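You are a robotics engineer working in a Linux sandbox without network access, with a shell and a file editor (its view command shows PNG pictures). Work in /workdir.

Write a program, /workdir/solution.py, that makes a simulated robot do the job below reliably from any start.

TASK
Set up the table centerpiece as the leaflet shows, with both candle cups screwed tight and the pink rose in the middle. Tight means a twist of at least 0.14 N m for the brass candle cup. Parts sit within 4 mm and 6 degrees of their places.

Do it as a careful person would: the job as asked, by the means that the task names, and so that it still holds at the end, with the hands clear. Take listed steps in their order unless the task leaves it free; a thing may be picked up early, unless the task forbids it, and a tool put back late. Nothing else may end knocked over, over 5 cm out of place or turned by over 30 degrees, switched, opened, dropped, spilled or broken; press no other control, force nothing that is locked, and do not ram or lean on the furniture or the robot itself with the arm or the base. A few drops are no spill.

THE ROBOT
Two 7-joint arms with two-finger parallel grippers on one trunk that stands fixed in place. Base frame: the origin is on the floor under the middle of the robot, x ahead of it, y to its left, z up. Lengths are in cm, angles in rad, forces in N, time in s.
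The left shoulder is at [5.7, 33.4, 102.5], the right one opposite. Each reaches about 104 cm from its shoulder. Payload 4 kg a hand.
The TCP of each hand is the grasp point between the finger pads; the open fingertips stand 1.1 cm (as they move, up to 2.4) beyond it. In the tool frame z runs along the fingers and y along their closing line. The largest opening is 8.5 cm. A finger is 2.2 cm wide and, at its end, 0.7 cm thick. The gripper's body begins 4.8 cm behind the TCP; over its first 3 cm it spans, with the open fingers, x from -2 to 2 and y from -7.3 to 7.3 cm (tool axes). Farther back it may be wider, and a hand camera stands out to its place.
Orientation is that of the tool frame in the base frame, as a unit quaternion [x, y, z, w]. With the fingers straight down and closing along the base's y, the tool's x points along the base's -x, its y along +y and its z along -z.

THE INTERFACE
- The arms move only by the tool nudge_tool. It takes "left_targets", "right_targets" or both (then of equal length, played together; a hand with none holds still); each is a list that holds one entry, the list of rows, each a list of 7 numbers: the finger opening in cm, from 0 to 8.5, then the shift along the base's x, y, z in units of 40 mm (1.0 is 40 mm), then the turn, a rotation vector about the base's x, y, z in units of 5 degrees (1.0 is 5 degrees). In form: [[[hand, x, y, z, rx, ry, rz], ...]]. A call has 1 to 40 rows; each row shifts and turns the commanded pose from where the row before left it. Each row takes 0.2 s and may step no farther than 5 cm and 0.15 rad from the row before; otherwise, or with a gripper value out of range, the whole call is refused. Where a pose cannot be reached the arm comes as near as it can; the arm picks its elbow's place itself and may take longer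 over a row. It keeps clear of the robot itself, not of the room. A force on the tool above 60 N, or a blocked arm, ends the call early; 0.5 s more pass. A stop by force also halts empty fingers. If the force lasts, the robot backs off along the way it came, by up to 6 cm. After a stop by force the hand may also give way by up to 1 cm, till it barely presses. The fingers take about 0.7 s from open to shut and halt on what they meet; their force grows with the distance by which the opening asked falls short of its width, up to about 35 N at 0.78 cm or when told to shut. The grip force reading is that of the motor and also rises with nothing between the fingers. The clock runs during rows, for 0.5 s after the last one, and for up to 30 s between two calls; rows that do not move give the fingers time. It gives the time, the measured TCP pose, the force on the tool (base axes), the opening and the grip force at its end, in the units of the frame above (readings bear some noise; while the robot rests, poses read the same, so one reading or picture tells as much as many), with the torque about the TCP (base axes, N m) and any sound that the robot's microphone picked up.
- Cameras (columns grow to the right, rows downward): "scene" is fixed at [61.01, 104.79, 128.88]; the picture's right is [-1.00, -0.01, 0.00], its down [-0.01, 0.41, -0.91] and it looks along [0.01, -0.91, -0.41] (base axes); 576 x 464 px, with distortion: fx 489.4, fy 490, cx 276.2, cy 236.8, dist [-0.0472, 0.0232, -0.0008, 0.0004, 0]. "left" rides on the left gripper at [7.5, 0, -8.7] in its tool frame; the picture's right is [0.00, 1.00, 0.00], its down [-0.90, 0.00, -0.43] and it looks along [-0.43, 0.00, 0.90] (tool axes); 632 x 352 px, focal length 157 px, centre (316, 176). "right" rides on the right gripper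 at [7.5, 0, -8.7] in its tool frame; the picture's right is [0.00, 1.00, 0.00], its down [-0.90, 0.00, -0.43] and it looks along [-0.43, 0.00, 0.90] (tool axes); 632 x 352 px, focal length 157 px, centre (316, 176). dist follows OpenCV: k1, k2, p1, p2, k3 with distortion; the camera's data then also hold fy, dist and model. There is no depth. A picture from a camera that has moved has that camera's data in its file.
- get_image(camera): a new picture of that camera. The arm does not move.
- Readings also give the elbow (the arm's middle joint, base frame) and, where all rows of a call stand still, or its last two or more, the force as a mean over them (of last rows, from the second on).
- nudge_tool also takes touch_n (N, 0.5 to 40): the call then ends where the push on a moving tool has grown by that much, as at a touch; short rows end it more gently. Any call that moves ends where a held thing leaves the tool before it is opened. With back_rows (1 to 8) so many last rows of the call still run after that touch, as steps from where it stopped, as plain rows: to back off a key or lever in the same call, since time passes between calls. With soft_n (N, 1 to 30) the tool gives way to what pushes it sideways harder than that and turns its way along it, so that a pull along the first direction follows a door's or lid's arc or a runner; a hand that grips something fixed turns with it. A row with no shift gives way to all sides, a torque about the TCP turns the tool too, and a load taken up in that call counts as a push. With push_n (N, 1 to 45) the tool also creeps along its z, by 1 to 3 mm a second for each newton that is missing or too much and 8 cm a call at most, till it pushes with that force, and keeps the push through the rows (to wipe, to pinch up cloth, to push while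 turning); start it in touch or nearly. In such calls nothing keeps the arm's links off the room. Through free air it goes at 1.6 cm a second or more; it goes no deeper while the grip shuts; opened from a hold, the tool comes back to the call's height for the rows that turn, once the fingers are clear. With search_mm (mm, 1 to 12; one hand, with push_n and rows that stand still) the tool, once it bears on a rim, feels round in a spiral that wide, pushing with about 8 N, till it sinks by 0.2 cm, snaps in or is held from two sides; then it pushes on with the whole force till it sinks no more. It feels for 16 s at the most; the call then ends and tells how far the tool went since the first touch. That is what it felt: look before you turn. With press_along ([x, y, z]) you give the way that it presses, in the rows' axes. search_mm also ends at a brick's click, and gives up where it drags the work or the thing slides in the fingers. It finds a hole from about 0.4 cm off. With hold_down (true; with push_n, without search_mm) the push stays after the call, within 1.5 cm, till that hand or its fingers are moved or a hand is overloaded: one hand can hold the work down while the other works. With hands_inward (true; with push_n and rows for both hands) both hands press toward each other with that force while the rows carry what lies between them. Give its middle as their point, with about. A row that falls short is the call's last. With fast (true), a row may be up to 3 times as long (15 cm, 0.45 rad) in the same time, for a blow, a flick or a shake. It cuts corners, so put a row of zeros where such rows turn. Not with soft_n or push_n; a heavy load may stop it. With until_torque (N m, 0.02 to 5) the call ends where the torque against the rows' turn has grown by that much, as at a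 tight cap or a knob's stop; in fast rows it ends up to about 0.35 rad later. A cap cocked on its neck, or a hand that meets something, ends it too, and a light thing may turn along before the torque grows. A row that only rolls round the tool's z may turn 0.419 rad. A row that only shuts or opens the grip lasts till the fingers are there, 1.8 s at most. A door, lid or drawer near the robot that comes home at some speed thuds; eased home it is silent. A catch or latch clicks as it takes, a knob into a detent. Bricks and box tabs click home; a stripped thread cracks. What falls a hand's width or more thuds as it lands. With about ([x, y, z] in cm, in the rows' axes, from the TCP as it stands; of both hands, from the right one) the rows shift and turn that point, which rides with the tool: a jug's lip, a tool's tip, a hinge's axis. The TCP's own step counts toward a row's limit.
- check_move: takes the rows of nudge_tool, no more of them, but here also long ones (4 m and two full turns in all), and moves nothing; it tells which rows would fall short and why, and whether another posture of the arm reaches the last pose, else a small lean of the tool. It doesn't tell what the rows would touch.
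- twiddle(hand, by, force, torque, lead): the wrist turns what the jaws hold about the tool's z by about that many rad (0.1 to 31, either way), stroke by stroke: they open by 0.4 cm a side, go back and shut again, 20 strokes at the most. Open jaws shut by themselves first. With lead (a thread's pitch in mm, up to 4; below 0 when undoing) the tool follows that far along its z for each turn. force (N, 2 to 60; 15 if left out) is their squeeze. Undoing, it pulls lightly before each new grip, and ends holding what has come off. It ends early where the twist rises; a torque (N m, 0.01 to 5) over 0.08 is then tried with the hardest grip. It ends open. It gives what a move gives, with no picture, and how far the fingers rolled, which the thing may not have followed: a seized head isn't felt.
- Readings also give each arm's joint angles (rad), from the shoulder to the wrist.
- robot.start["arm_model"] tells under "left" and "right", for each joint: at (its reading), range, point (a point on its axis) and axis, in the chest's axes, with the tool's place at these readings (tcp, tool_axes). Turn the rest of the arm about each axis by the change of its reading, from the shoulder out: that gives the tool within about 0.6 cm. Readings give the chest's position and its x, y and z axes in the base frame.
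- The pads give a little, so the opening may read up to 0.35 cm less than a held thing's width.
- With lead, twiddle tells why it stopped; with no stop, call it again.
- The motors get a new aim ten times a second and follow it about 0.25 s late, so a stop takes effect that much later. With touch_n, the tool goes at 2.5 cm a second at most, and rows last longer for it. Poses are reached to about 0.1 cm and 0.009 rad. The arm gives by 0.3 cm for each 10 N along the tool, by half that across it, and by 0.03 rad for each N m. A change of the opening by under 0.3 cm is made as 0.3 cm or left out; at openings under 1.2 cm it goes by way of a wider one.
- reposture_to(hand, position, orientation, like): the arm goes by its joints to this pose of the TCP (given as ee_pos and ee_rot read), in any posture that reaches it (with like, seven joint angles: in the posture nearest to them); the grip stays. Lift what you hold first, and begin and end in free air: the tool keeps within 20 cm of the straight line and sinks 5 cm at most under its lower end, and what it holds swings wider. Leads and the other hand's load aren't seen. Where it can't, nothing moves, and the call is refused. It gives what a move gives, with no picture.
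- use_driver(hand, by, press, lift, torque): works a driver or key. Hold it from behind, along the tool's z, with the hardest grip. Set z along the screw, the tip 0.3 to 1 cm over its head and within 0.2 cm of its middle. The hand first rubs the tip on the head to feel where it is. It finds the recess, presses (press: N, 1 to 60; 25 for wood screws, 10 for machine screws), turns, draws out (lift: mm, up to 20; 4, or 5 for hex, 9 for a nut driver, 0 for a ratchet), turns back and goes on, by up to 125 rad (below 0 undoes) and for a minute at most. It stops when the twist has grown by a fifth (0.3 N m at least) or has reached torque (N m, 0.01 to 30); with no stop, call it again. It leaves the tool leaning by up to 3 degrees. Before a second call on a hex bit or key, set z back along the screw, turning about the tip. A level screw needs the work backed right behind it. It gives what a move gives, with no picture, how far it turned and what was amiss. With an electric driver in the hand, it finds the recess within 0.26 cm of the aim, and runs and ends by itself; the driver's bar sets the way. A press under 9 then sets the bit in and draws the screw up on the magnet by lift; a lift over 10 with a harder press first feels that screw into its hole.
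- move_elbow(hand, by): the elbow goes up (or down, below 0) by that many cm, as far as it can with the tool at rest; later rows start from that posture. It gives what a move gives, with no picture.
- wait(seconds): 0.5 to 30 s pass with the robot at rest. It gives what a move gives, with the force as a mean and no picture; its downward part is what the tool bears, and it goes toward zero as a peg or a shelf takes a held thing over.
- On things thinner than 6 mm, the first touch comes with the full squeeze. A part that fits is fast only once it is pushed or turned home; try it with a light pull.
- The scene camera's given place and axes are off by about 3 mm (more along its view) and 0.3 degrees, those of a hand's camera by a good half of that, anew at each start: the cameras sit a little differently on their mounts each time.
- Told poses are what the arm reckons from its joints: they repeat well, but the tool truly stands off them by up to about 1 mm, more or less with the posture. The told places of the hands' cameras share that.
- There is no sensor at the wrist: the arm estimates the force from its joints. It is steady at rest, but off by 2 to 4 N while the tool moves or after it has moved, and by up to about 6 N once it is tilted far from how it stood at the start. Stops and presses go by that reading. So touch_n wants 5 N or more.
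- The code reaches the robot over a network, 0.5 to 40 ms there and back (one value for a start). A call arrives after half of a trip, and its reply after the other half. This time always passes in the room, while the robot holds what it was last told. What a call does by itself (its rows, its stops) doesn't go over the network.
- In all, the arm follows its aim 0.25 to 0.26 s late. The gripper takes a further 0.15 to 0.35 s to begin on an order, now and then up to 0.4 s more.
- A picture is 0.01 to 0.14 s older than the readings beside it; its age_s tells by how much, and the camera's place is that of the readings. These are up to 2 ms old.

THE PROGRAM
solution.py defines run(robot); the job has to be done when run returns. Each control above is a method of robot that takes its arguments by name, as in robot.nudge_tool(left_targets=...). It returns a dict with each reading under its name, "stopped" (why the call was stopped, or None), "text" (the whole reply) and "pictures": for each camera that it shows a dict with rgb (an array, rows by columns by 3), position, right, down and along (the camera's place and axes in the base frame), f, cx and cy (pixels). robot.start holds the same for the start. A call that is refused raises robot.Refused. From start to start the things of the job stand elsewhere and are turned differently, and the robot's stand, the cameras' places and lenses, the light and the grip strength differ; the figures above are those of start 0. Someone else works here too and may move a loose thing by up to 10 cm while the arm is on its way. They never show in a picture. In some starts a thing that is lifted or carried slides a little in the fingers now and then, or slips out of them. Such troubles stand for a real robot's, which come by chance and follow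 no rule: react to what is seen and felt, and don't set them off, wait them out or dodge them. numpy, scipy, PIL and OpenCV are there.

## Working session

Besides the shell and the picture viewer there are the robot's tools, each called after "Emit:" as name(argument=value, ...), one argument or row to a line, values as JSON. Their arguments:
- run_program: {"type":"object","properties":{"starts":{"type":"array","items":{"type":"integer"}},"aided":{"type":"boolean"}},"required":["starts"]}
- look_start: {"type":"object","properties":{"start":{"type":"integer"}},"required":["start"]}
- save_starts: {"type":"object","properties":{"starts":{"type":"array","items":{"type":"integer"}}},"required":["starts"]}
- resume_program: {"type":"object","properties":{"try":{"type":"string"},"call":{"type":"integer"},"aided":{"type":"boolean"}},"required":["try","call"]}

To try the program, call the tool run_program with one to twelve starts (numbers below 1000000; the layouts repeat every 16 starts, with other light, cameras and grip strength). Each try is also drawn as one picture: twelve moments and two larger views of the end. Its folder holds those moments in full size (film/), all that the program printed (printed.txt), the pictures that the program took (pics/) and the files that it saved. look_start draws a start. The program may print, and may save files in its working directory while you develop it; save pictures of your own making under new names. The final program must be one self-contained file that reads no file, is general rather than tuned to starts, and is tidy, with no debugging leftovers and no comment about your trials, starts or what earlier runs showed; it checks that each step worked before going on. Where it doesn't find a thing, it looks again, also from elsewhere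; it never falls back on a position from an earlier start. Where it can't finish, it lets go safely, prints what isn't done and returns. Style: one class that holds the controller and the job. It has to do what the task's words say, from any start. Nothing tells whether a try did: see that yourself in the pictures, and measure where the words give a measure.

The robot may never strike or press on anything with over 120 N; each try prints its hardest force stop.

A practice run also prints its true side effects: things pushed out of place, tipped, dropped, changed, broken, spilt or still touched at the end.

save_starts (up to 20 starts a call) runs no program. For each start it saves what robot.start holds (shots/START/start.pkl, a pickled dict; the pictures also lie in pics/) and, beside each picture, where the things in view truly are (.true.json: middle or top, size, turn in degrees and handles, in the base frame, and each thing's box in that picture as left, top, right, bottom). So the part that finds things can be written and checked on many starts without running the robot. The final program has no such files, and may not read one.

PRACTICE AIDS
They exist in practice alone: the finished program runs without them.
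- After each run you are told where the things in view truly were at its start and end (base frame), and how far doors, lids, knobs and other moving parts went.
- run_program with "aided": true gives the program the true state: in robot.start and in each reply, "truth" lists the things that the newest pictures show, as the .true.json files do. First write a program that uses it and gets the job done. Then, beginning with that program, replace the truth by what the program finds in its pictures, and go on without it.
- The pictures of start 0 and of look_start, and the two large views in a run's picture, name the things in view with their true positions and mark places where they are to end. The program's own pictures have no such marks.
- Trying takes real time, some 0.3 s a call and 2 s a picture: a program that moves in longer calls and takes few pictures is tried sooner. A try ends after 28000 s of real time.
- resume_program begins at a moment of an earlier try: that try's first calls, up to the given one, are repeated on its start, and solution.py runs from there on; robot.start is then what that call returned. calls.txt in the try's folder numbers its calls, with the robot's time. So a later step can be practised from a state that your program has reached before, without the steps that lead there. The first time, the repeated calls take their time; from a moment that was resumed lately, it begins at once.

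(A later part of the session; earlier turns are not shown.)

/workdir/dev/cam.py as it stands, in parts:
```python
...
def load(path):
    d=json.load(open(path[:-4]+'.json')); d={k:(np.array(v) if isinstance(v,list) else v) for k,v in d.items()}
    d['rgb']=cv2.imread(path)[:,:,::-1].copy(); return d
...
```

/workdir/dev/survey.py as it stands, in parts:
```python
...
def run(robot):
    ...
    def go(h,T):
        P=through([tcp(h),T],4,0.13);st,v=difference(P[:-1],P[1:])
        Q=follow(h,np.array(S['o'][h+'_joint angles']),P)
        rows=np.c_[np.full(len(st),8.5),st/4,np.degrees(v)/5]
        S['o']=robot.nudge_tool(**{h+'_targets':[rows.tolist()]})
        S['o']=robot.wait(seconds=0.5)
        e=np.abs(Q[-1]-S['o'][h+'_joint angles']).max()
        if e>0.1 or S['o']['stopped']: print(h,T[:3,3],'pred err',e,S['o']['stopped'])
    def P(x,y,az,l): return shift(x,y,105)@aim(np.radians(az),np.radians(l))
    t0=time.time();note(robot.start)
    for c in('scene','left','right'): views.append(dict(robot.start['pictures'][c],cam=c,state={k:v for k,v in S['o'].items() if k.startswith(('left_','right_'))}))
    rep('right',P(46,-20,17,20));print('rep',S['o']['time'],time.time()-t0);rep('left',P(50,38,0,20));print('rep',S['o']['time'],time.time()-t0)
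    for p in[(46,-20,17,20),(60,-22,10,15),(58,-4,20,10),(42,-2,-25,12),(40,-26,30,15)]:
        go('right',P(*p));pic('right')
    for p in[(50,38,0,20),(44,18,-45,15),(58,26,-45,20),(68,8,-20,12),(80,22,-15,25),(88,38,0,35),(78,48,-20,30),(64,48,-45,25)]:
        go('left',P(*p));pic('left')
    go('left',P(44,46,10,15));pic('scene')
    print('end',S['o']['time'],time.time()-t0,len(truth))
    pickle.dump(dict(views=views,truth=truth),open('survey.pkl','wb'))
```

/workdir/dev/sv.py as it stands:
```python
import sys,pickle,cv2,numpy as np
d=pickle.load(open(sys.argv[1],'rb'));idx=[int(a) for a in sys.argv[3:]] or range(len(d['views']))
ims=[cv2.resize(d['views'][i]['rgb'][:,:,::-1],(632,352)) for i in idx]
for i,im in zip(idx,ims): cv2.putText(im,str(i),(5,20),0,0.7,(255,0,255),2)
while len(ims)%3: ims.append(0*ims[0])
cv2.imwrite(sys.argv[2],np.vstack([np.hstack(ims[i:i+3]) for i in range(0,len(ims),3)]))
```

View /workdir/v/a.png

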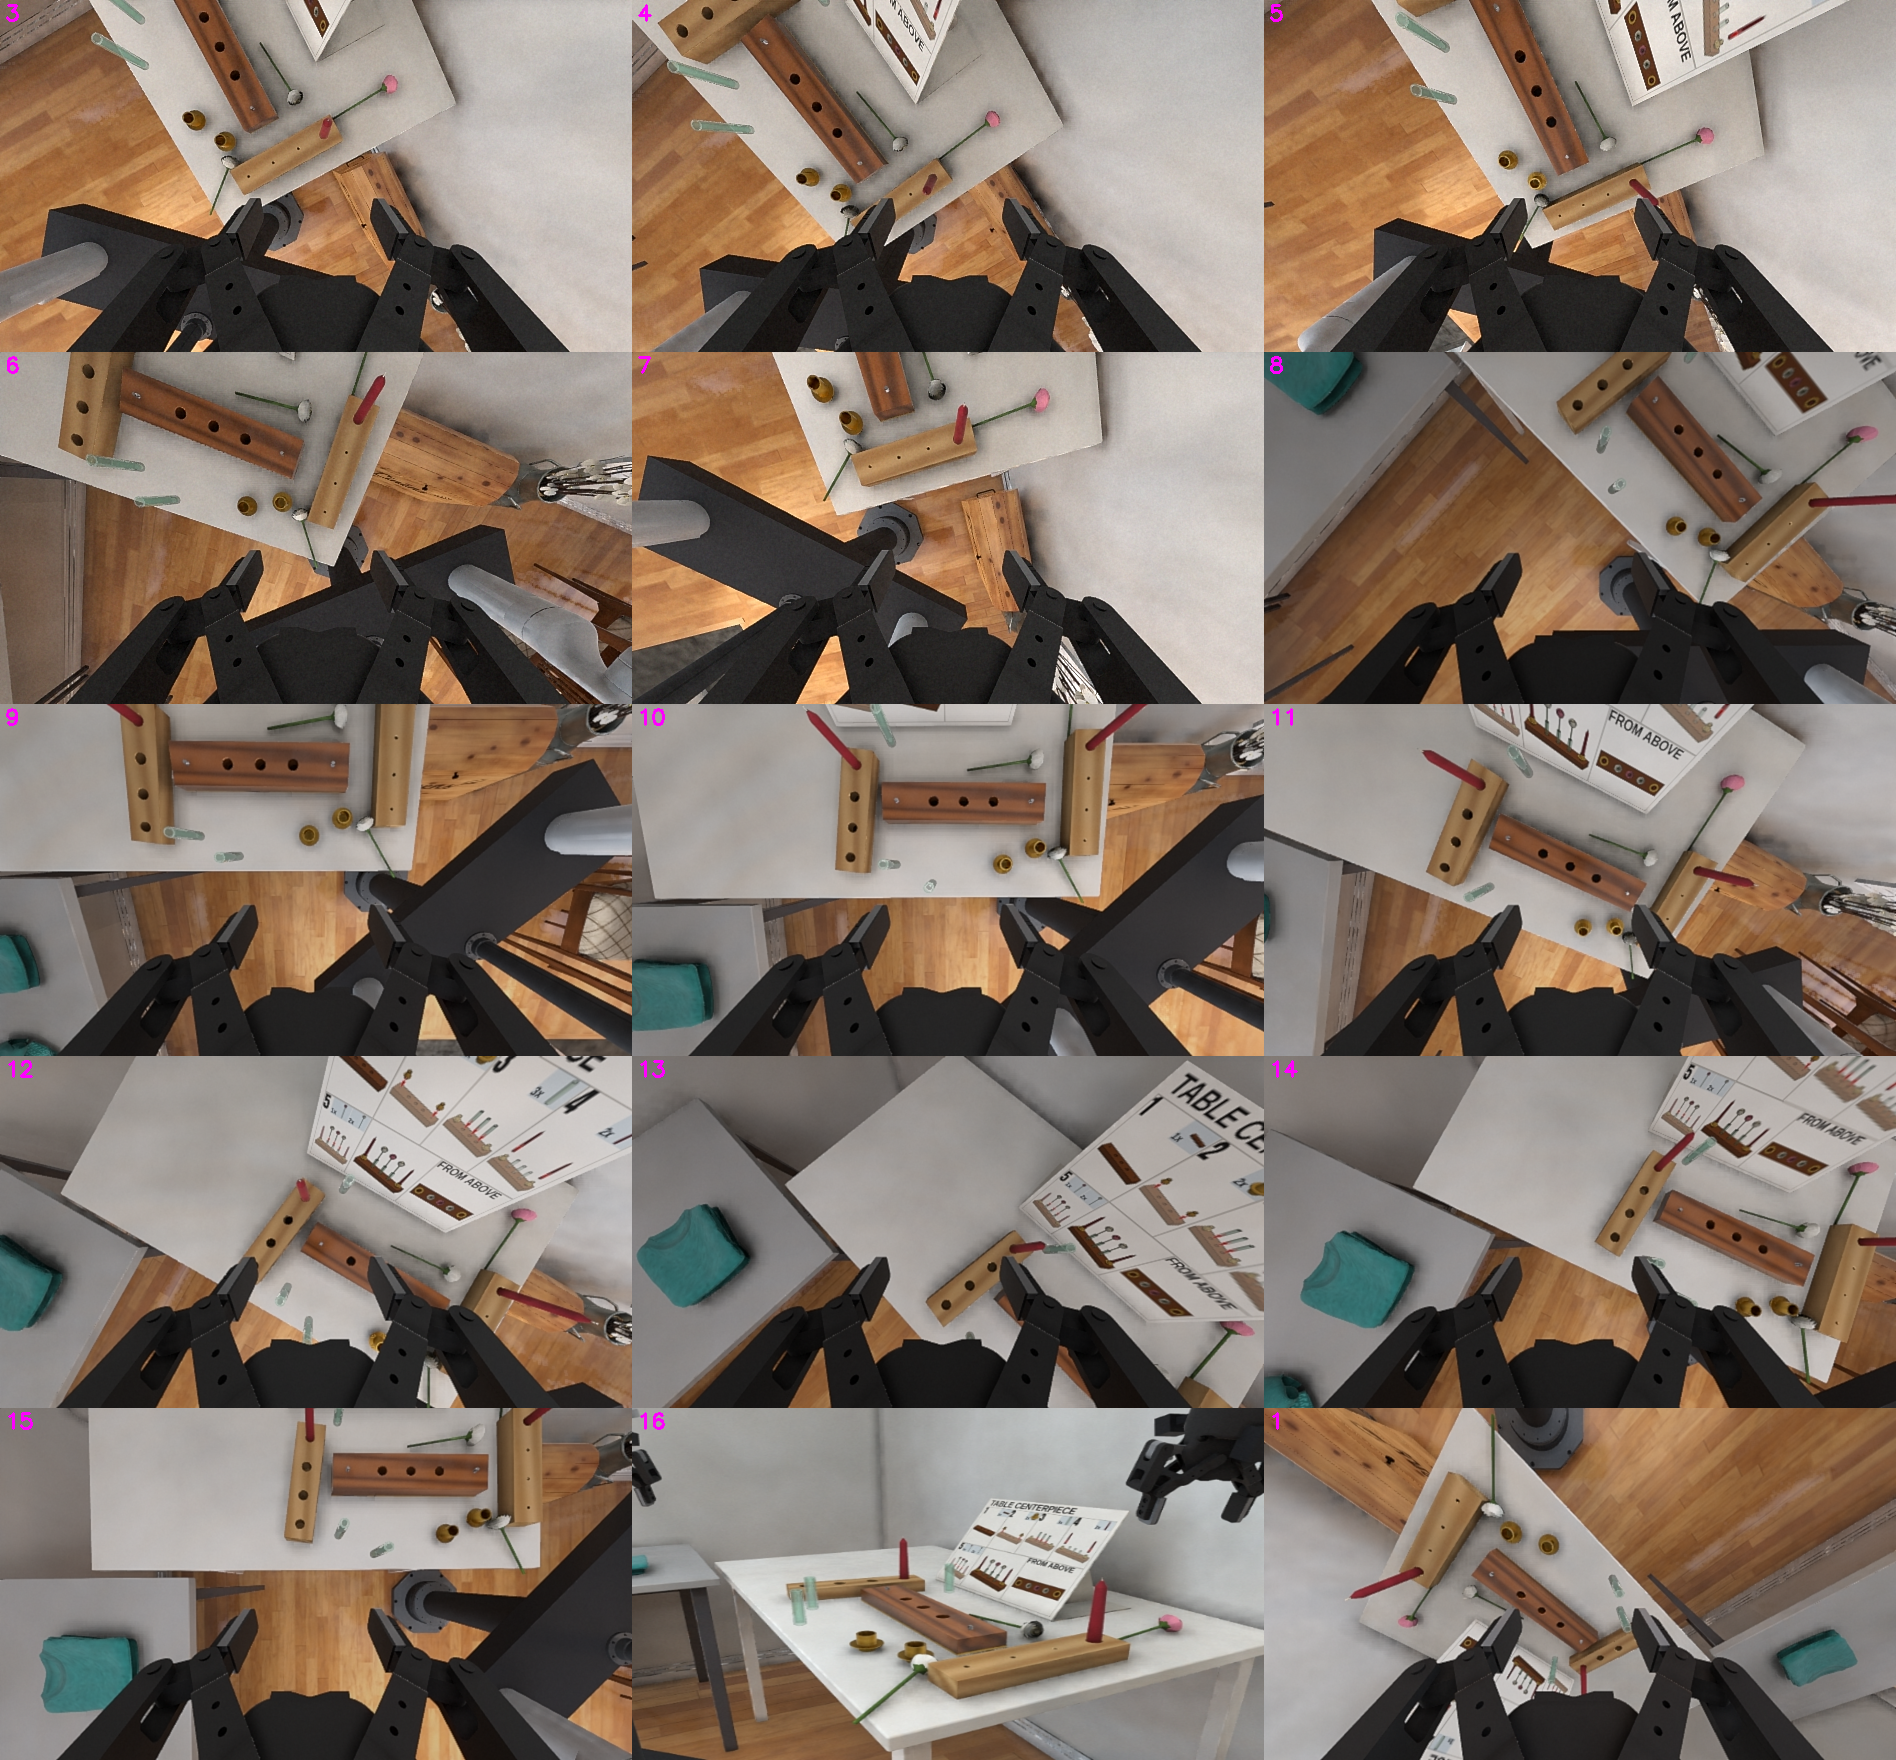

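```bash
cd /workdir && python - <<'EOF'
s=open('dev/survey.py').read()
s=s.replace("[(46,-20,17,20),(60,-22,10,15),(58,-4,20,10),(42,-2,-25,12),(40,-26,30,15)]","[(46,-20,17,28),(60,-22,10,22),(58,-4,20,25),(42,-2,-25,20),(40,-24,30,16)]")
s=s.replace("[(50,38,0,20),(44,18,-45,15),(58,26,-45,20),(68,8,-20,12),(80,22,-15,25),(88,38,0,35),(78,48,-20,30),(64,48,-45,25)]","[(50,38,0,28),(42,20,-45,20),(58,26,-45,28),(68,8,-20,22),(80,22,-15,28),(88,38,0,35),(78,48,-20,35),(64,48,-45,32)]")
s=s.replace("print('rep',S['o']['time'],time.time()-t0)","0").replace("if e>0.1 or","if e>0.25 or").replace("print('end',S['o']['time'],time.time()-t0,len(truth))","")
open('dev/survey.py','w').write(s)
EOF
cat src/a_geometry.py dev/survey.py > solution.py
```

```text
(no output)
```

Emit:
run_program(
  starts=[0,1,2,3,4,5,6,7,8,9,10,11],
  aided=true,
)

```text
start 0: the program ran to its end; ended at 56 s after 44 calls; force stops 0; side effects: none; picture: runs/015_start0/film.png
truly, at the start (base frame, cm): centerpiece base middle [69.8, 19.5, 76.2], turned -136.0 degrees; glass tube vase middle [78.2, 41.9, 78.4], turned -158.0 degrees; white silk rose middle [39.0, 12.1, 75.2], turned 118.0 degrees; glass tube vase middle [88.4, 17.8, 78.4], turned -162.0 degrees; pink silk rose middle [66.5, -6.1, 75.2], turned -159.0 degrees; glass tube vase middle [91.6, 48.4, 78.4], turned 101.0 degrees; white silk rose middle [48.7, 1.1, 83.4], turned -57.0 degrees; red taper candle middle [97.6, 31.8, 82.7], turned -135.0 degrees; red taper candle middle [58.4, -9.1, 82.7], turned -137.0 degrees; brass candle cup middle [66.5, 33.9, 75.8], turned 83.0 degrees; brass candle cup middle [57.6, 21.6, 75.8], turned -134.0 degrees; rose holder middle [51.2, -1.5, 75.8], turned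 -137.0 degrees
truly, at the end (base frame, cm): centerpiece base middle [69.8, 19.5, 76.2], turned -136.0 degrees; glass tube vase middle [78.2, 41.9, 78.4], turned -158.0 degrees; white silk rose middle [39.0, 12.1, 75.2], turned 118.0 degrees; glass tube vase middle [88.4, 17.8, 78.4], turned -162.0 degrees; pink silk rose middle [66.5, -6.1, 75.2], turned -159.0 degrees; glass tube vase middle [91.6, 48.4, 78.4], turned 101.0 degrees; white silk rose middle [48.7, 1.1, 83.4], turned -57.0 degrees; red taper candle middle [97.6, 31.8, 82.7], turned -135.0 degrees; red taper candle middle [58.4, -9.1, 82.7], turned -137.0 degrees; brass candle cup middle [66.5, 33.9, 75.8], turned 83.0 degrees; brass candle cup middle [57.6, 21.6, 75.8], turned -134.0 degrees; rose holder middle [51.2, -1.5, 75.8], turned -137.0 degrees
right [ 40. -24. 105.] pred err 0.25445257241936337 None

start 1: the program ran to its end; ended at 55 s after 44 calls; force stops 0; side effects: none; picture: runs/015_start1/film.png
truly, at the start (base frame, cm): centerpiece base middle [67.3, 8.5, 76.2], turned -135.0 degrees; glass tube vase middle [67.2, 31.7, 78.4], turned -79.0 degrees; white silk rose middle [39.7, 6.3, 75.2], turned -66.0 degrees; glass tube vase middle [101.8, 25.2, 78.4], turned 49.0 degrees; pink silk rose middle [69.6, -6.2, 75.8], turned -21.0 degrees; glass tube vase middle [79.7, 6.9, 78.4], turned 57.0 degrees; white silk rose middle [48.1, -11.8, 83.4], turned -60.0 degrees; red taper candle middle [96.7, 18.2, 82.7], turned -137.0 degrees; red taper candle middle [57.1, -22.6, 82.7], turned -140.0 degrees; brass candle cup middle [72.5, -5.7, 75.8], turned 46.0 degrees; brass candle cup middle [60.6, 15.6, 75.8], turned -152.0 degrees; rose holder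 middle [50.4, -14.5, 75.8], turned -140.0 degrees
truly, at the end (base frame, cm): centerpiece base middle [67.3, 8.5, 76.2], turned -135.0 degrees; glass tube vase middle [67.2, 31.7, 78.4], turned -79.0 degrees; white silk rose middle [39.7, 6.3, 75.2], turned -66.0 degrees; glass tube vase middle [101.8, 25.2, 78.4], turned 49.0 degrees; pink silk rose middle [69.6, -6.2, 75.8], turned -21.0 degrees; glass tube vase middle [79.7, 6.9, 78.4], turned 57.0 degrees; white silk rose middle [48.1, -11.8, 83.4], turned -60.0 degrees; red taper candle middle [96.7, 18.2, 82.7], turned -137.0 degrees; red taper candle middle [57.1, -22.6, 82.7], turned -140.0 degrees; brass candle cup middle [72.5, -5.7, 75.8], turned 46.0 degrees; brass candle cup middle [60.6, 15.6, 75.8], turned -152.0 degrees; rose holder middle [50.4, -14.5, 75.8], turned -140.0 degrees

start 2: the program ran to its end; ended at 56 s after 44 calls; force stops 0; side effects: none; picture: runs/015_start2/film.png
truly, at the start (base frame, cm): centerpiece base middle [65.4, 21.2, 76.2], turned -132.0 degrees; glass tube vase middle [94.8, 46.4, 78.4], turned -92.0 degrees; white silk rose middle [40.2, 21.2, 75.0], turned 55.0 degrees; glass tube vase middle [60.1, 42.7, 78.4], turned -85.0 degrees; pink silk rose middle [44.0, -2.0, 75.2], turned -129.0 degrees; glass tube vase middle [68.8, 47.4, 78.4], turned -121.0 degrees; white silk rose middle [60.5, 5.5, 77.1], turned 79.0 degrees; red taper candle middle [92.6, 32.0, 82.7], turned -139.0 degrees; red taper candle middle [55.2, -3.5, 82.7], turned -135.0 degrees; brass candle cup middle [79.0, 20.0, 75.8], turned 74.0 degrees; brass candle cup middle [65.2, 38.6, 75.8], turned -157.0 degrees; rose holder middle [47.7, 3.9, 75.8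], turned -135.0 degrees
truly, at the end (base frame, cm): centerpiece base middle [65.4, 21.2, 76.2], turned -132.0 degrees; glass tube vase middle [94.8, 46.4, 78.4], turned -92.0 degrees; white silk rose middle [40.2, 21.2, 75.0], turned 55.0 degrees; glass tube vase middle [60.1, 42.7, 78.4], turned -85.0 degrees; pink silk rose middle [44.0, -2.0, 75.2], turned -129.0 degrees; glass tube vase middle [68.8, 47.4, 78.4], turned -121.0 degrees; white silk rose middle [60.5, 5.5, 77.1], turned 79.0 degrees; red taper candle middle [92.6, 32.0, 82.7], turned -139.0 degrees; red taper candle middle [55.2, -3.5, 82.7], turned -135.0 degrees; brass candle cup middle [79.0, 20.0, 75.8], turned 74.0 degrees; brass candle cup middle [65.2, 38.6, 75.8], turned -157.0 degrees; rose holder middle [47.7, 3.9, 75.8], turned -135.0 degrees
right [ 40. -24. 105.] pred err 0.2706326795365417 None

start 3: the program ran to its end; ended at 53 s after 44 calls; force stops 0; side effects: none; picture: runs/015_start3/film.png
truly, at the start (base frame, cm): centerpiece base middle [65.7, 12.0, 76.2], turned -137.0 degrees; glass tube vase middle [72.6, 45.0, 78.4], turned 6.0 degrees; white silk rose middle [45.3, 4.2, 75.2], turned 13.0 degrees; glass tube vase middle [85.7, 41.0, 78.4], turned -75.0 degrees; pink silk rose middle [53.0, -20.9, 75.2], turned -117.0 degrees; glass tube vase middle [72.6, 33.8, 78.4], turned -113.0 degrees; white silk rose middle [64.5, -12.7, 75.2], turned 119.0 degrees; red taper candle middle [91.2, 22.3, 82.7], turned -135.0 degrees; red taper candle middle [51.6, -14.1, 82.7], turned -135.0 degrees; brass candle cup middle [77.8, 9.5, 75.8], turned 116.0 degrees; brass candle cup middle [48.3, 12.4, 75.8], turned -155.0 degrees; rose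 holder middle [44.2, -6.7, 75.8], turned -135.0 degrees
truly, at the end (base frame, cm): centerpiece base middle [65.7, 12.0, 76.2], turned -137.0 degrees; glass tube vase middle [72.6, 45.0, 78.4], turned 6.0 degrees; white silk rose middle [45.3, 4.2, 75.2], turned 13.0 degrees; glass tube vase middle [85.7, 41.0, 78.4], turned -75.0 degrees; pink silk rose middle [53.0, -20.9, 75.2], turned -117.0 degrees; glass tube vase middle [72.6, 33.8, 78.4], turned -113.0 degrees; white silk rose middle [64.5, -12.7, 75.2], turned 119.0 degrees; red taper candle middle [91.2, 22.3, 82.7], turned -135.0 degrees; red taper candle middle [51.6, -14.1, 82.7], turned -135.0 degrees; brass candle cup middle [77.8, 9.5, 75.8], turned 116.0 degrees; brass candle cup middle [48.3, 12.4, 75.8], turned -155.0 degrees; rose holder middle [44.2, -6.7, 75.8], turned -135.0 degrees

start 4: the program ran to its end; ended at 56 s after 44 calls; force stops 0; side effects: none; picture: runs/015_start4/film.png
truly, at the start (base frame, cm): centerpiece base middle [64.3, 26.2, 76.2], turned -135.0 degrees; glass tube vase middle [80.8, 21.1, 78.4], turned -82.0 degrees; white silk rose middle [32.7, 24.6, 75.2], turned 127.0 degrees; glass tube vase middle [53.7, 38.5, 78.4], turned -115.0 degrees; pink silk rose middle [59.9, 6.9, 75.2], turned -99.0 degrees; glass tube vase middle [69.2, 49.9, 78.4], turned -129.0 degrees; white silk rose middle [42.8, 7.0, 83.4], turned -60.0 degrees; red taper candle middle [90.8, 40.2, 82.7], turned -134.0 degrees; red taper candle middle [52.0, -3.7, 82.7], turned -140.0 degrees; brass candle cup middle [96.3, 53.0, 75.8], turned 80.0 degrees; brass candle cup middle [47.6, 26.9, 75.8], turned -161.0 degrees; rose holder middle [45.2, 4.3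, 75.8], turned -140.0 degrees
truly, at the end (base frame, cm): centerpiece base middle [64.3, 26.2, 76.2], turned -135.0 degrees; glass tube vase middle [80.8, 21.1, 78.4], turned -82.0 degrees; white silk rose middle [32.7, 24.6, 75.2], turned 127.0 degrees; glass tube vase middle [53.7, 38.5, 78.4], turned -115.0 degrees; pink silk rose middle [59.9, 6.9, 75.2], turned -99.0 degrees; glass tube vase middle [69.2, 49.9, 78.4], turned -129.0 degrees; white silk rose middle [42.8, 7.0, 83.4], turned -60.0 degrees; red taper candle middle [90.8, 40.2, 82.7], turned -134.0 degrees; red taper candle middle [52.0, -3.7, 82.7], turned -140.0 degrees; brass candle cup middle [96.3, 53.0, 75.8], turned 80.0 degrees; brass candle cup middle [47.6, 26.9, 75.8], turned -161.0 degrees; rose holder middle [45.2, 4.3, 75.8], turned -140.0 degrees
right [ 40. -24. 105.] pred err 0.2669296304992783 None

start 5: the program ran to its end; ended at 56 s after 44 calls; force stops 0; side effects: none; picture: runs/015_start5/film.png
truly, at the start (base frame, cm): centerpiece base middle [62.0, 24.6, 76.2], turned -135.0 degrees; glass tube vase middle [92.2, 41.7, 78.4], turned -106.0 degrees; white silk rose middle [34.2, 19.0, 75.2], turned -77.0 degrees; glass tube vase middle [52.4, 35.6, 78.4], turned 150.0 degrees; pink silk rose middle [54.8, 0.1, 75.2], turned 168.0 degrees; glass tube vase middle [78.6, 23.0, 78.4], turned 62.0 degrees; white silk rose middle [37.4, 5.6, 83.4], turned -45.0 degrees; red taper candle middle [90.0, 32.3, 82.7], turned -136.0 degrees; red taper candle middle [49.0, -2.5, 82.7], turned -125.0 degrees; brass candle cup middle [69.7, 13.5, 75.8], turned -66.0 degrees; brass candle cup middle [45.3, 28.3, 75.8], turned -114.0 degrees;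 rose holder middle [40.4, 3.6, 75.8], turned -125.0 degrees; centerpiece leaflet middle [76.5, -5.1, 87.3], turned -132.0 degrees
truly, at the end (base frame, cm): centerpiece base middle [62.0, 24.6, 76.2], turned -135.0 degrees; glass tube vase middle [92.2, 41.7, 78.4], turned -106.0 degrees; white silk rose middle [34.2, 19.0, 75.2], turned -77.0 degrees; glass tube vase middle [52.4, 35.6, 78.4], turned 150.0 degrees; pink silk rose middle [54.8, 0.1, 75.2], turned 168.0 degrees; glass tube vase middle [78.6, 23.0, 78.4], turned 62.0 degrees; white silk rose middle [37.4, 5.6, 83.4], turned -45.0 degrees; red taper candle middle [90.0, 32.3, 82.7], turned -136.0 degrees; red taper candle middle [49.0, -2.5, 82.7], turned -125.0 degrees; brass candle cup middle [69.7, 13.5, 75.8], turned -66.0 degrees; brass candle cup middle [45.3, 28.3, 75.8], turned -114.0 degrees; rose holder middle [40.4, 3.6, 75.8], turned -125.0 degrees
right [ 40. -24. 105.] pred err 0.25319648875698564 None

start 6: the program ran to its end; ended at 55 s after 44 calls; force stops 0; side effects: none; picture: runs/015_start6/film.png
truly, at the start (base frame, cm): centerpiece base middle [68.4, 9.8, 76.2], turned -136.0 degrees; glass tube vase middle [91.4, 11.4, 78.4], turned 20.0 degrees; white silk rose middle [36.1, 3.0, 75.1], turned 78.0 degrees; glass tube vase middle [70.4, 32.3, 78.4], turned -152.0 degrees; pink silk rose middle [67.6, -25.4, 75.2], turned 45.0 degrees; glass tube vase middle [60.2, 29.2, 78.4], turned -133.0 degrees; white silk rose middle [68.2, -3.7, 75.2], turned -39.0 degrees; red taper candle middle [91.4, 21.4, 82.7], turned -142.0 degrees; red taper candle middle [56.7, -18.8, 82.7], turned -134.0 degrees; brass candle cup middle [50.9, 12.9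, 75.8], turned 121.0 degrees; brass candle cup middle [48.0, 4.5, 75.8], turned 14.0 degrees; rose holder middle [49.1, -11.5, 75.8], turned -134.0 degrees
truly, at the end (base frame, cm): centerpiece base middle [68.4, 9.8, 76.2], turned -136.0 degrees; glass tube vase middle [91.4, 11.4, 78.4], turned 20.0 degrees; white silk rose middle [36.1, 3.0, 75.1], turned 78.0 degrees; glass tube vase middle [70.4, 32.3, 78.4], turned -152.0 degrees; pink silk rose middle [67.6, -25.4, 75.2], turned 45.0 degrees; glass tube vase middle [60.2, 29.2, 78.4], turned -133.0 degrees; white silk rose middle [68.2, -3.7, 75.2], turned -39.0 degrees; red taper candle middle [91.4, 21.4, 82.7], turned -142.0 degrees; red taper candle middle [56.7, -18.8, 82.7], turned -134.0 degrees; brass candle cup middle [50.9, 12.9, 75.8], turned 121.0 degrees; brass candle cup middle [48.0, 4.5, 75.8], turned 14.0 degrees; rose holder middle [49.1, -11.5, 75.8], turned -134.0 degrees

start 7: the program ran to its end; ended at 55 s after 44 calls; force stops 0; side effects: none; picture: runs/015_start7/film.png
truly, at the start (base frame, cm): centerpiece base middle [56.5, 23.8, 76.2], turned -119.0 degrees; glass tube vase middle [74.5, 19.1, 78.4], turned 128.0 degrees; white silk rose middle [28.7, 11.9, 83.4], turned -127.0 degrees; glass tube vase middle [77.9, 23.2, 78.4], turned 95.0 degrees; pink silk rose middle [65.3, 9.6, 75.2], turned -63.0 degrees; glass tube vase middle [91.6, 27.4, 78.4], turned 14.0 degrees; white silk rose middle [54.9, -9.3, 75.2], turned 23.0 degrees; red taper candle middle [84.9, 34.1, 82.7], turned -162.0 degrees; red taper candle middle [45.5, -0.8, 82.7], turned -127.0 degrees; brass candle cup middle [46.8, 33.7, 75.8], turned -51.0 degrees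; brass candle cup middle [36.0, 25.8, 75.8], turned 49.0 degrees; rose holder middle [37.1, 5.6, 75.8], turned -127.0 degrees
truly, at the end (base frame, cm): centerpiece base middle [56.5, 23.8, 76.2], turned -119.0 degrees; glass tube vase middle [74.5, 19.1, 78.4], turned 128.0 degrees; white silk rose middle [28.7, 11.9, 83.4], turned -127.0 degrees; glass tube vase middle [77.9, 23.2, 78.4], turned 95.0 degrees; pink silk rose middle [65.3, 9.6, 75.2], turned -63.0 degrees; glass tube vase middle [91.6, 27.4, 78.4], turned 14.0 degrees; white silk rose middle [54.9, -9.3, 75.2], turned 23.0 degrees; red taper candle middle [84.9, 34.1, 82.7], turned -162.0 degrees; red taper candle middle [45.5, -0.8, 82.7], turned -127.0 degrees; brass candle cup middle [46.8, 33.7, 75.8], turned -51.0 degrees; brass candle cup middle [36.0, 25.8, 75.8], turned 49.0 degrees; rose holder middle [37.1, 5.6, 75.8], turned -127.0 degrees

start 8: the program ran to its end; ended at 54 s after 44 calls; force stops 0; side effects: none; picture: runs/015_start8/film.png
truly, at the start (base frame, cm): centerpiece base middle [63.0, 3.1, 76.2], turned -136.0 degrees; glass tube vase middle [82.2, 2.5, 78.4], turned -30.0 degrees; white silk rose middle [37.6, -6.5, 83.4], turned -142.0 degrees; glass tube vase middle [79.6, 7.9, 78.4], turned -167.0 degrees; pink silk rose middle [62.3, -14.4, 75.2], turned -51.0 degrees; glass tube vase middle [70.1, 21.1, 78.4], turned 161.0 degrees; white silk rose middle [41.9, -12.0, 83.4], turned -62.0 degrees; red taper candle middle [97.8, 17.6, 82.7], turned -123.0 degrees; red taper candle middle [50.7, -23.0, 82.7], turned -142.0 degrees; brass candle cup middle [43.1, 6.8, 75.8], turned 39.0 degrees; brass candle cup middle [62.4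, 16.5, 75.8], turned -134.0 degrees; rose holder middle [44.2, -14.8, 75.8], turned -142.0 degrees
truly, at the end (base frame, cm): centerpiece base middle [63.0, 3.1, 76.2], turned -136.0 degrees; glass tube vase middle [82.2, 2.5, 78.4], turned -30.0 degrees; white silk rose middle [37.6, -6.5, 83.4], turned -142.0 degrees; glass tube vase middle [79.6, 7.9, 78.4], turned -167.0 degrees; pink silk rose middle [62.3, -14.4, 75.2], turned -51.0 degrees; glass tube vase middle [70.1, 21.1, 78.4], turned 161.0 degrees; white silk rose middle [41.9, -12.0, 83.4], turned -62.0 degrees; red taper candle middle [97.8, 17.6, 82.7], turned -123.0 degrees; red taper candle middle [50.7, -23.0, 82.7], turned -142.0 degrees; brass candle cup middle [43.1, 6.8, 75.8], turned 39.0 degrees; brass candle cup middle [62.4, 16.5, 75.8], turned -134.0 degrees; rose holder middle [44.2, -14.8, 75.8], turned -142.0 degrees
right [ 40. -24. 105.] pred err 0.25001716507276767 None

start 9: the program ran to its end; ended at 57 s after 44 calls; force stops 0; side effects: none; picture: runs/015_start9/film.png
truly, at the start (base frame, cm): centerpiece base middle [71.4, 12.0, 76.2], turned -135.0 degrees; glass tube vase middle [65.3, 35.3, 78.4], turned 118.0 degrees; white silk rose middle [42.0, 0.0, 83.4], turned -132.0 degrees; glass tube vase middle [59.7, 23.5, 78.4], turned 79.0 degrees; pink silk rose middle [70.2, -3.1, 75.2], turned -21.0 degrees; glass tube vase middle [69.7, 37.0, 78.4], turned -55.0 degrees; white silk rose middle [63.1, -5.7, 77.1], turned 22.0 degrees; red taper candle middle [107.5, 20.2, 82.7], turned -125.0 degrees; red taper candle middle [57.7, -14.1, 82.7], turned -132.0 degrees; brass candle cup middle [71.0, 25.1, 75.8], turned 69.0 degrees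; brass candle cup middle [52.3, 10.7, 75.8], turned 49.0 degrees; rose holder middle [49.9, -7.1, 75.8], turned -132.0 degrees
truly, at the end (base frame, cm): centerpiece base middle [71.4, 12.0, 76.2], turned -135.0 degrees; glass tube vase middle [65.3, 35.3, 78.4], turned 118.0 degrees; white silk rose middle [42.0, 0.0, 83.4], turned -132.0 degrees; glass tube vase middle [59.7, 23.5, 78.4], turned 79.0 degrees; pink silk rose middle [70.2, -3.1, 75.2], turned -21.0 degrees; glass tube vase middle [69.7, 37.0, 78.4], turned -55.0 degrees; white silk rose middle [63.1, -5.7, 77.1], turned 22.0 degrees; red taper candle middle [107.5, 20.2, 82.7], turned -125.0 degrees; red taper candle middle [57.7, -14.1, 82.7], turned -132.0 degrees; brass candle cup middle [71.0, 25.1, 75.8], turned 69.0 degrees; brass candle cup middle [52.3, 10.7, 75.8], turned 49.0 degrees; rose holder middle [49.9, -7.1, 75.8], turned -132.0 degrees
right [ 40. -24. 105.] pred err 0.32238914258383333 None

start 10: the program ran to its end; ended at 57 s after 44 calls; force stops 0; side effects: none; picture: runs/015_start10/film.png
truly, at the start (base frame, cm): centerpiece base middle [64.3, 12.0, 76.2], turned -135.0 degrees; glass tube vase middle [74.3, 49.4, 78.4], turned 178.0 degrees; white silk rose middle [29.5, 1.0, 74.8], turned 137.0 degrees; glass tube vase middle [83.7, 12.4, 78.4], turned -154.0 degrees; pink silk rose middle [60.9, -8.5, 75.2], turned -5.0 degrees; glass tube vase middle [96.9, 31.0, 78.4], turned 165.0 degrees; white silk rose middle [47.6, -1.2, 82.8], turned 103.0 degrees; red taper candle middle [90.5, 24.7, 82.7], turned -135.0 degrees; red taper candle middle [51.6, -14.1, 82.7], turned -135.0 degrees; brass candle cup middle [64.4, 39.5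, 75.8], turned 135.0 degrees; brass candle cup middle [40.1, 12.9, 75.8], turned -159.0 degrees; rose holder middle [44.2, -6.7, 75.8], turned -135.0 degrees
truly, at the end (base frame, cm): centerpiece base middle [64.3, 12.0, 76.2], turned -135.0 degrees; glass tube vase middle [74.3, 49.4, 78.4], turned 178.0 degrees; white silk rose middle [29.5, 1.0, 74.8], turned 137.0 degrees; glass tube vase middle [83.7, 12.4, 78.4], turned -154.0 degrees; pink silk rose middle [60.9, -8.5, 75.2], turned -5.0 degrees; glass tube vase middle [96.9, 31.0, 78.4], turned 165.0 degrees; white silk rose middle [47.6, -1.2, 82.8], turned 103.0 degrees; red taper candle middle [90.5, 24.7, 82.7], turned -135.0 degrees; red taper candle middle [51.6, -14.1, 82.7], turned -135.0 degrees; brass candle cup middle [64.4, 39.5, 75.8], turned 135.0 degrees; brass candle cup middle [40.1, 12.9, 75.8], turned -159.0 degrees; rose holder middle [44.2, -6.7, 75.8], turned -135.0 degrees

start 11: the program ran to its end; ended at 54 s after 44 calls; force stops 0; side effects: none; picture: runs/015_start11/film.png
truly, at the start (base frame, cm): centerpiece base middle [65.6, 7.4, 76.2], turned -135.0 degrees; glass tube vase middle [72.4, 29.8, 78.4], turned -71.0 degrees; white silk rose middle [28.7, 8.5, 75.2], turned 133.0 degrees; glass tube vase middle [60.2, 32.9, 78.4], turned -22.0 degrees; pink silk rose middle [70.2, -1.3, 75.2], turned -54.0 degrees; glass tube vase middle [53.4, 29.3, 78.4], turned 117.0 degrees; white silk rose middle [42.8, -4.8, 83.4], turned -54.0 degrees; red taper candle middle [90.2, 21.9, 82.7], turned -135.0 degrees; red taper candle middle [52.7, -14.6, 82.7], turned -135.0 degrees; brass candle cup middle [94.2, 37.9, 75.8], turned -66.0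 degrees; brass candle cup middle [46.9, 10.0, 75.8], turned 62.0 degrees; rose holder middle [45.2, -7.2, 75.8], turned -135.0 degrees
truly, at the end (base frame, cm): centerpiece base middle [65.6, 7.4, 76.2], turned -135.0 degrees; glass tube vase middle [72.4, 29.8, 78.4], turned -71.0 degrees; white silk rose middle [28.7, 8.5, 75.2], turned 133.0 degrees; glass tube vase middle [60.2, 32.9, 78.4], turned -22.0 degrees; pink silk rose middle [70.2, -1.3, 75.2], turned -54.0 degrees; glass tube vase middle [53.4, 29.3, 78.4], turned 117.0 degrees; white silk rose middle [42.8, -4.8, 83.4], turned -54.0 degrees; red taper candle middle [90.2, 21.9, 82.7], turned -135.0 degrees; red taper candle middle [52.7, -14.6, 82.7], turned -135.0 degrees; brass candle cup middle [94.2, 37.9, 75.8], turned -66.0 degrees; brass candle cup middle [46.9, 10.0, 75.8], turned 62.0 degrees; rose holder middle [45.2, -7.2, 75.8], turned -135.0 degrees
right [ 40. -24. 105.] pred err 0.25782746718518135 None
```

Emit:
run_program(
  starts=[12,13,14,15],
  aided=true,
)

```text
start 12: the program ran to its end; ended at 56 s after 44 calls; force stops 0; side effects: none; picture: runs/016_start12/film.png
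truly, at the start (base frame, cm): centerpiece base middle [64.3, 4.9, 76.2], turned -135.0 degrees; glass tube vase middle [86.1, 7.6, 78.4], turned -30.0 degrees; white silk rose middle [36.6, -6.3, 83.4], turned -135.0 degrees; glass tube vase middle [62.6, 22.8, 78.4], turned -35.0 degrees; pink silk rose middle [45.8, -26.5, 74.6], turned 78.0 degrees; glass tube vase middle [70.2, -1.2, 78.4], turned -152.0 degrees; white silk rose middle [41.6, -11.3, 83.4], turned -55.0 degrees; red taper candle middle [90.5, 17.7, 82.7], turned -135.0 degrees; red taper candle middle [51.6, -21.2, 82.7], turned -135.0 degrees; brass candle cup middle [47.4, 17.2, 75.8], turned -98.0 degrees; brass candle cup middle [43.6, 7.7, 75.8], turned 33.0 degrees; rose holder middle [44.2, -13.8, 75.8], turned -135.0 degrees
truly, at the end (base frame, cm): centerpiece base middle [64.3, 4.9, 76.2], turned -135.0 degrees; glass tube vase middle [86.1, 7.6, 78.4], turned -30.0 degrees; white silk rose middle [36.6, -6.3, 83.4], turned -135.0 degrees; glass tube vase middle [62.6, 22.8, 78.4], turned -35.0 degrees; pink silk rose middle [45.8, -26.5, 74.6], turned 78.0 degrees; glass tube vase middle [70.2, -1.2, 78.4], turned -152.0 degrees; white silk rose middle [41.6, -11.3, 83.4], turned -55.0 degrees; red taper candle middle [90.5, 17.7, 82.7], turned -135.0 degrees; red taper candle middle [51.6, -21.2, 82.7], turned -135.0 degrees; brass candle cup middle [47.4, 17.2, 75.8], turned -98.0 degrees; brass candle cup middle [43.6, 7.7, 75.8], turned 33.0 degrees; rose holder middle [44.2, -13.8, 75.8], turned -135.0 degrees

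start 13: the program ran to its end; ended at 55 s after 44 calls; force stops 0; side effects: none; picture: runs/016_start13/film.png
truly, at the start (base frame, cm): centerpiece base middle [66.2, 10.1, 76.2], turned -132.0 degrees; glass tube vase middle [97.4, 23.2, 78.4], turned 130.0 degrees; white silk rose middle [32.4, 1.8, 75.1], turned 149.0 degrees; glass tube vase middle [73.9, 32.2, 78.4], turned -10.0 degrees; pink silk rose middle [52.6, -21.7, 74.9], turned 102.0 degrees; glass tube vase middle [74.5, 1.7, 78.4], turned -136.0 degrees; white silk rose middle [43.5, -3.8, 83.4], turned -55.0 degrees; red taper candle middle [91.5, 31.6, 82.7], turned -127.0 degrees; red taper candle middle [53.6, -13.6, 82.7], turned -134.0 degrees; brass candle cup middle [58.9, 22.0, 75.8], turned 3.0 degrees; brass candle cup middle [45.4, 15.7, 75.8], turned -70.0 degrees; rose holder middle [46.1, -6.3, 75.8], turned -134.0 degrees
truly, at the end (base frame, cm): centerpiece base middle [66.2, 10.1, 76.2], turned -132.0 degrees; glass tube vase middle [97.4, 23.2, 78.4], turned 130.0 degrees; white silk rose middle [32.4, 1.8, 75.1], turned 149.0 degrees; glass tube vase middle [73.9, 32.2, 78.4], turned -10.0 degrees; pink silk rose middle [52.6, -21.7, 74.9], turned 102.0 degrees; glass tube vase middle [74.5, 1.7, 78.4], turned -136.0 degrees; white silk rose middle [43.5, -3.8, 83.4], turned -55.0 degrees; red taper candle middle [91.5, 31.6, 82.7], turned -127.0 degrees; red taper candle middle [53.6, -13.6, 82.7], turned -134.0 degrees; brass candle cup middle [58.9, 22.0, 75.8], turned 3.0 degrees; brass candle cup middle [45.4, 15.7, 75.8], turned -70.0 degrees; rose holder middle [46.1, -6.3, 75.8], turned -134.0 degrees
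right [ 40. -24. 105.] pred err 0.2621231276508579 None

start 14: the program ran to its end; ended at 55 s after 44 calls; force stops 0; side effects: none; picture: runs/016_start14/film.png
truly, at the start (base frame, cm): centerpiece base middle [67.9, 8.5, 76.2], turned -135.0 degrees; glass tube vase middle [68.7, 31.3, 78.4], turned 37.0 degrees; white silk rose middle [39.0, 6.1, 75.2], turned -80.0 degrees; glass tube vase middle [86.6, 23.4, 78.4], turned 87.0 degrees; pink silk rose middle [60.8, -9.9, 75.2], turned 64.0 degrees; glass tube vase middle [85.9, 7.4, 78.4], turned -155.0 degrees; white silk rose middle [46.2, -9.4, 83.4], turned -60.0 degrees; red taper candle middle [97.2, 17.6, 82.7], turned -143.0 degrees; red taper candle middle [55.3, -20.1, 82.7], turned -140.0 degrees; brass candle cup middle [72.9, 41.8, 75.8], turned -137.0 degrees; brass candle cup middle [55.0, 17.7, 75.8], turned 25.0 degrees; rose holder middle [48.5, -12.1, 75.8], turned -140.0 degrees
truly, at the end (base frame, cm): centerpiece base middle [67.9, 8.5, 76.2], turned -135.0 degrees; glass tube vase middle [68.7, 31.3, 78.4], turned 37.0 degrees; white silk rose middle [39.0, 6.1, 75.2], turned -80.0 degrees; glass tube vase middle [86.6, 23.4, 78.4], turned 87.0 degrees; pink silk rose middle [60.8, -9.9, 75.2], turned 64.0 degrees; glass tube vase middle [85.9, 7.4, 78.4], turned -155.0 degrees; white silk rose middle [46.2, -9.4, 83.4], turned -60.0 degrees; red taper candle middle [97.2, 17.6, 82.7], turned -143.0 degrees; red taper candle middle [55.3, -20.1, 82.7], turned -140.0 degrees; brass candle cup middle [72.9, 41.8, 75.8], turned -137.0 degrees; brass candle cup middle [55.0, 17.7, 75.8], turned 25.0 degrees; rose holder middle [48.5, -12.1, 75.8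], turned -140.0 degrees
right [ 40. -24. 105.] pred err 0.25602045212460023 None

start 15: the program ran to its end; ended at 54 s after 44 calls; force stops 0; side effects: none; picture: runs/016_start15/film.png
truly, at the start (base frame, cm): centerpiece base middle [67.9, 8.5, 76.2], turned -135.0 degrees; glass tube vase middle [84.1, 43.0, 78.4], turned 122.0 degrees; white silk rose middle [32.6, -8.4, 74.0], turned -177.0 degrees; glass tube vase middle [79.8, 10.3, 78.4], turned -11.0 degrees; pink silk rose middle [50.1, -12.8, 83.4], turned -95.0 degrees; glass tube vase middle [59.8, 22.5, 78.4], turned -153.0 degrees; white silk rose middle [45.1, -7.8, 83.4], turned -55.0 degrees; red taper candle middle [94.0, 21.2, 82.7], turned -135.0 degrees; red taper candle middle [55.2, -17.7, 82.7], turned -135.0 degrees; brass candle cup middle [63.7, 16.1, 75.8], turned 129.0 degrees; brass candle cup middle [40.0, 9.0, 75.8], turned -85.0 degrees; rose holder middle [47.7, -10.3, 75.8], turned -135.0 degrees
truly, at the end (base frame, cm): centerpiece base middle [67.9, 8.5, 76.2], turned -135.0 degrees; glass tube vase middle [84.1, 43.0, 78.4], turned 122.0 degrees; white silk rose middle [32.6, -8.4, 74.0], turned -177.0 degrees; glass tube vase middle [79.8, 10.3, 78.4], turned -11.0 degrees; pink silk rose middle [50.1, -12.8, 83.4], turned -95.0 degrees; glass tube vase middle [59.8, 22.5, 78.4], turned -153.0 degrees; white silk rose middle [45.1, -7.8, 83.4], turned -55.0 degrees; red taper candle middle [94.0, 21.2, 82.7], turned -135.0 degrees; red taper candle middle [55.2, -17.7, 82.7], turned -135.0 degrees; brass candle cup middle [63.7, 16.1, 75.8], turned 129.0 degrees; brass candle cup middle [40.0, 9.0, 75.8], turned -85.0 degrees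; rose holder middle [47.7, -10.3, 75.8], turned -135.0 degrees
```

```bash
cd /workdir && mkdir -p data && for s in $(seq 0 15); do cp runs/01[56]_start$s/survey.pkl data/s$s.pkl; done; python - <<'EOF'
import pickle,numpy as np
for s in range(16):
    T=pickle.load(open(f'/workdir/data/s{s}.pkl','rb'))['truth']
    b=[t for t in T if 'base' in t['name']][0];a=np.radians(b['yaw']+180);R=np.array([[np.cos(a),np.sin(a)],[-np.sin(a),np.cos(a)]])
    out=[]
    for n in('leaf','vase h','rose h'):
        for t in T:
            if n in t['name']: out.append('%s %s %d'%(n,np.round(R@(np.array(t['centre'][:2])-b['centre'][:2]),1),t['yaw']-b['yaw']))
    print(s,len(T),out,[t['tilt'] for t in T if 'silk' in t['name']])
EOF
python dev/sv.py data/s9.pkl v/a.png 3 4 5 6 7 8 9 10 11 12 13 14
```

```text
0 14 ['leaf [  4.5 -31.5] 7', 'vase h [28.4 -0. ] 1', 'rose h [-28.   -2.2] -1'] [84, 84, 1]
1 14 ['leaf [  0.4 -32.4] -7', 'vase h [27.9 -3.5] -2', 'rose h [-28.2  -4.3] -5'] [84, 88, 1]
2 14 ['leaf [  0.2 -30. ] -11', 'vase h [27.6 -2.5] -7', 'rose h [-24.7   1.6] -3'] [83, 84, 71]
3 14 ['leaf [  3. -28.] 9', 'vase h [25.4  0.7] 2', 'rose h [-28.5   1. ] 2'] [84, 84, 84]
4 14 ['leaf [ -3.9 -29.1] 0', 'vase h [28.6  1.6] 1', 'rose h [-29.  -2.] -5'] [84, 84, 1]
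5 14 ['leaf [-10.7 -31.3] 3', 'vase h [25.3 -3.8] -1', 'rose h [-30.1   0.4] 10'] [84, 84, 1]
6 14 ['leaf [ 10.  -28.1] 1', 'vase h [25.8  2.8] -6', 'rose h [-28.7  -1.9] 2'] [83, 84, 84]
7 14 ['leaf [ -6.6 -31.1] -16', 'vase h [ 29.9 -12.1] -43', 'rose h [-25.3   8.1] -8'] [1, 84, 84]
8 14 ['leaf [ -2.  -28.6] 0', 'vase h [32.8 -3.6] 13', 'rose h [-26.    0.2] -6'] [1, 84, 1]
9 14 ['leaf [ -0.1 -28.4] 1', 'vase h [29.5 -9.4] 10', 'rose h [-28.7   1.7] 3'] [1, 84, 71]
10 14 ['leaf [  0.1 -27.9] 0', 'vase h [27.6  1. ] 0', 'rose h [-27.4   1. ] 0'] [81, 84, 180]
11 14 ['leaf [  5.2 -23. ] 1', 'vase h [27.6  3.4] 0', 'rose h [-24.7   4.1] 0'] [84, 84, 1]
12 14 ['leaf [  0.1 -27.9] 0', 'vase h [27.6  1. ] 0', 'rose h [-27.4   1. ] 0'] [1, 79, 1]
13 14 ['leaf [  3.9 -28.2] 5', 'vase h [32.   6.1] 5', 'rose h [-25.6   4. ] -2'] [83, 82, 1]
14 14 ['leaf [ -0.  -27.9] 0', 'vase h [28.5 -3.9] -8', 'rose h [-28.3  -0.8] -5'] [84, 84, 1]
15 14 ['leaf [ -0.  -27.9] 0', 'vase h [27.4  1. ] 0', 'rose h [-27.6   1. ] 0'] [75, 1, 1]
```

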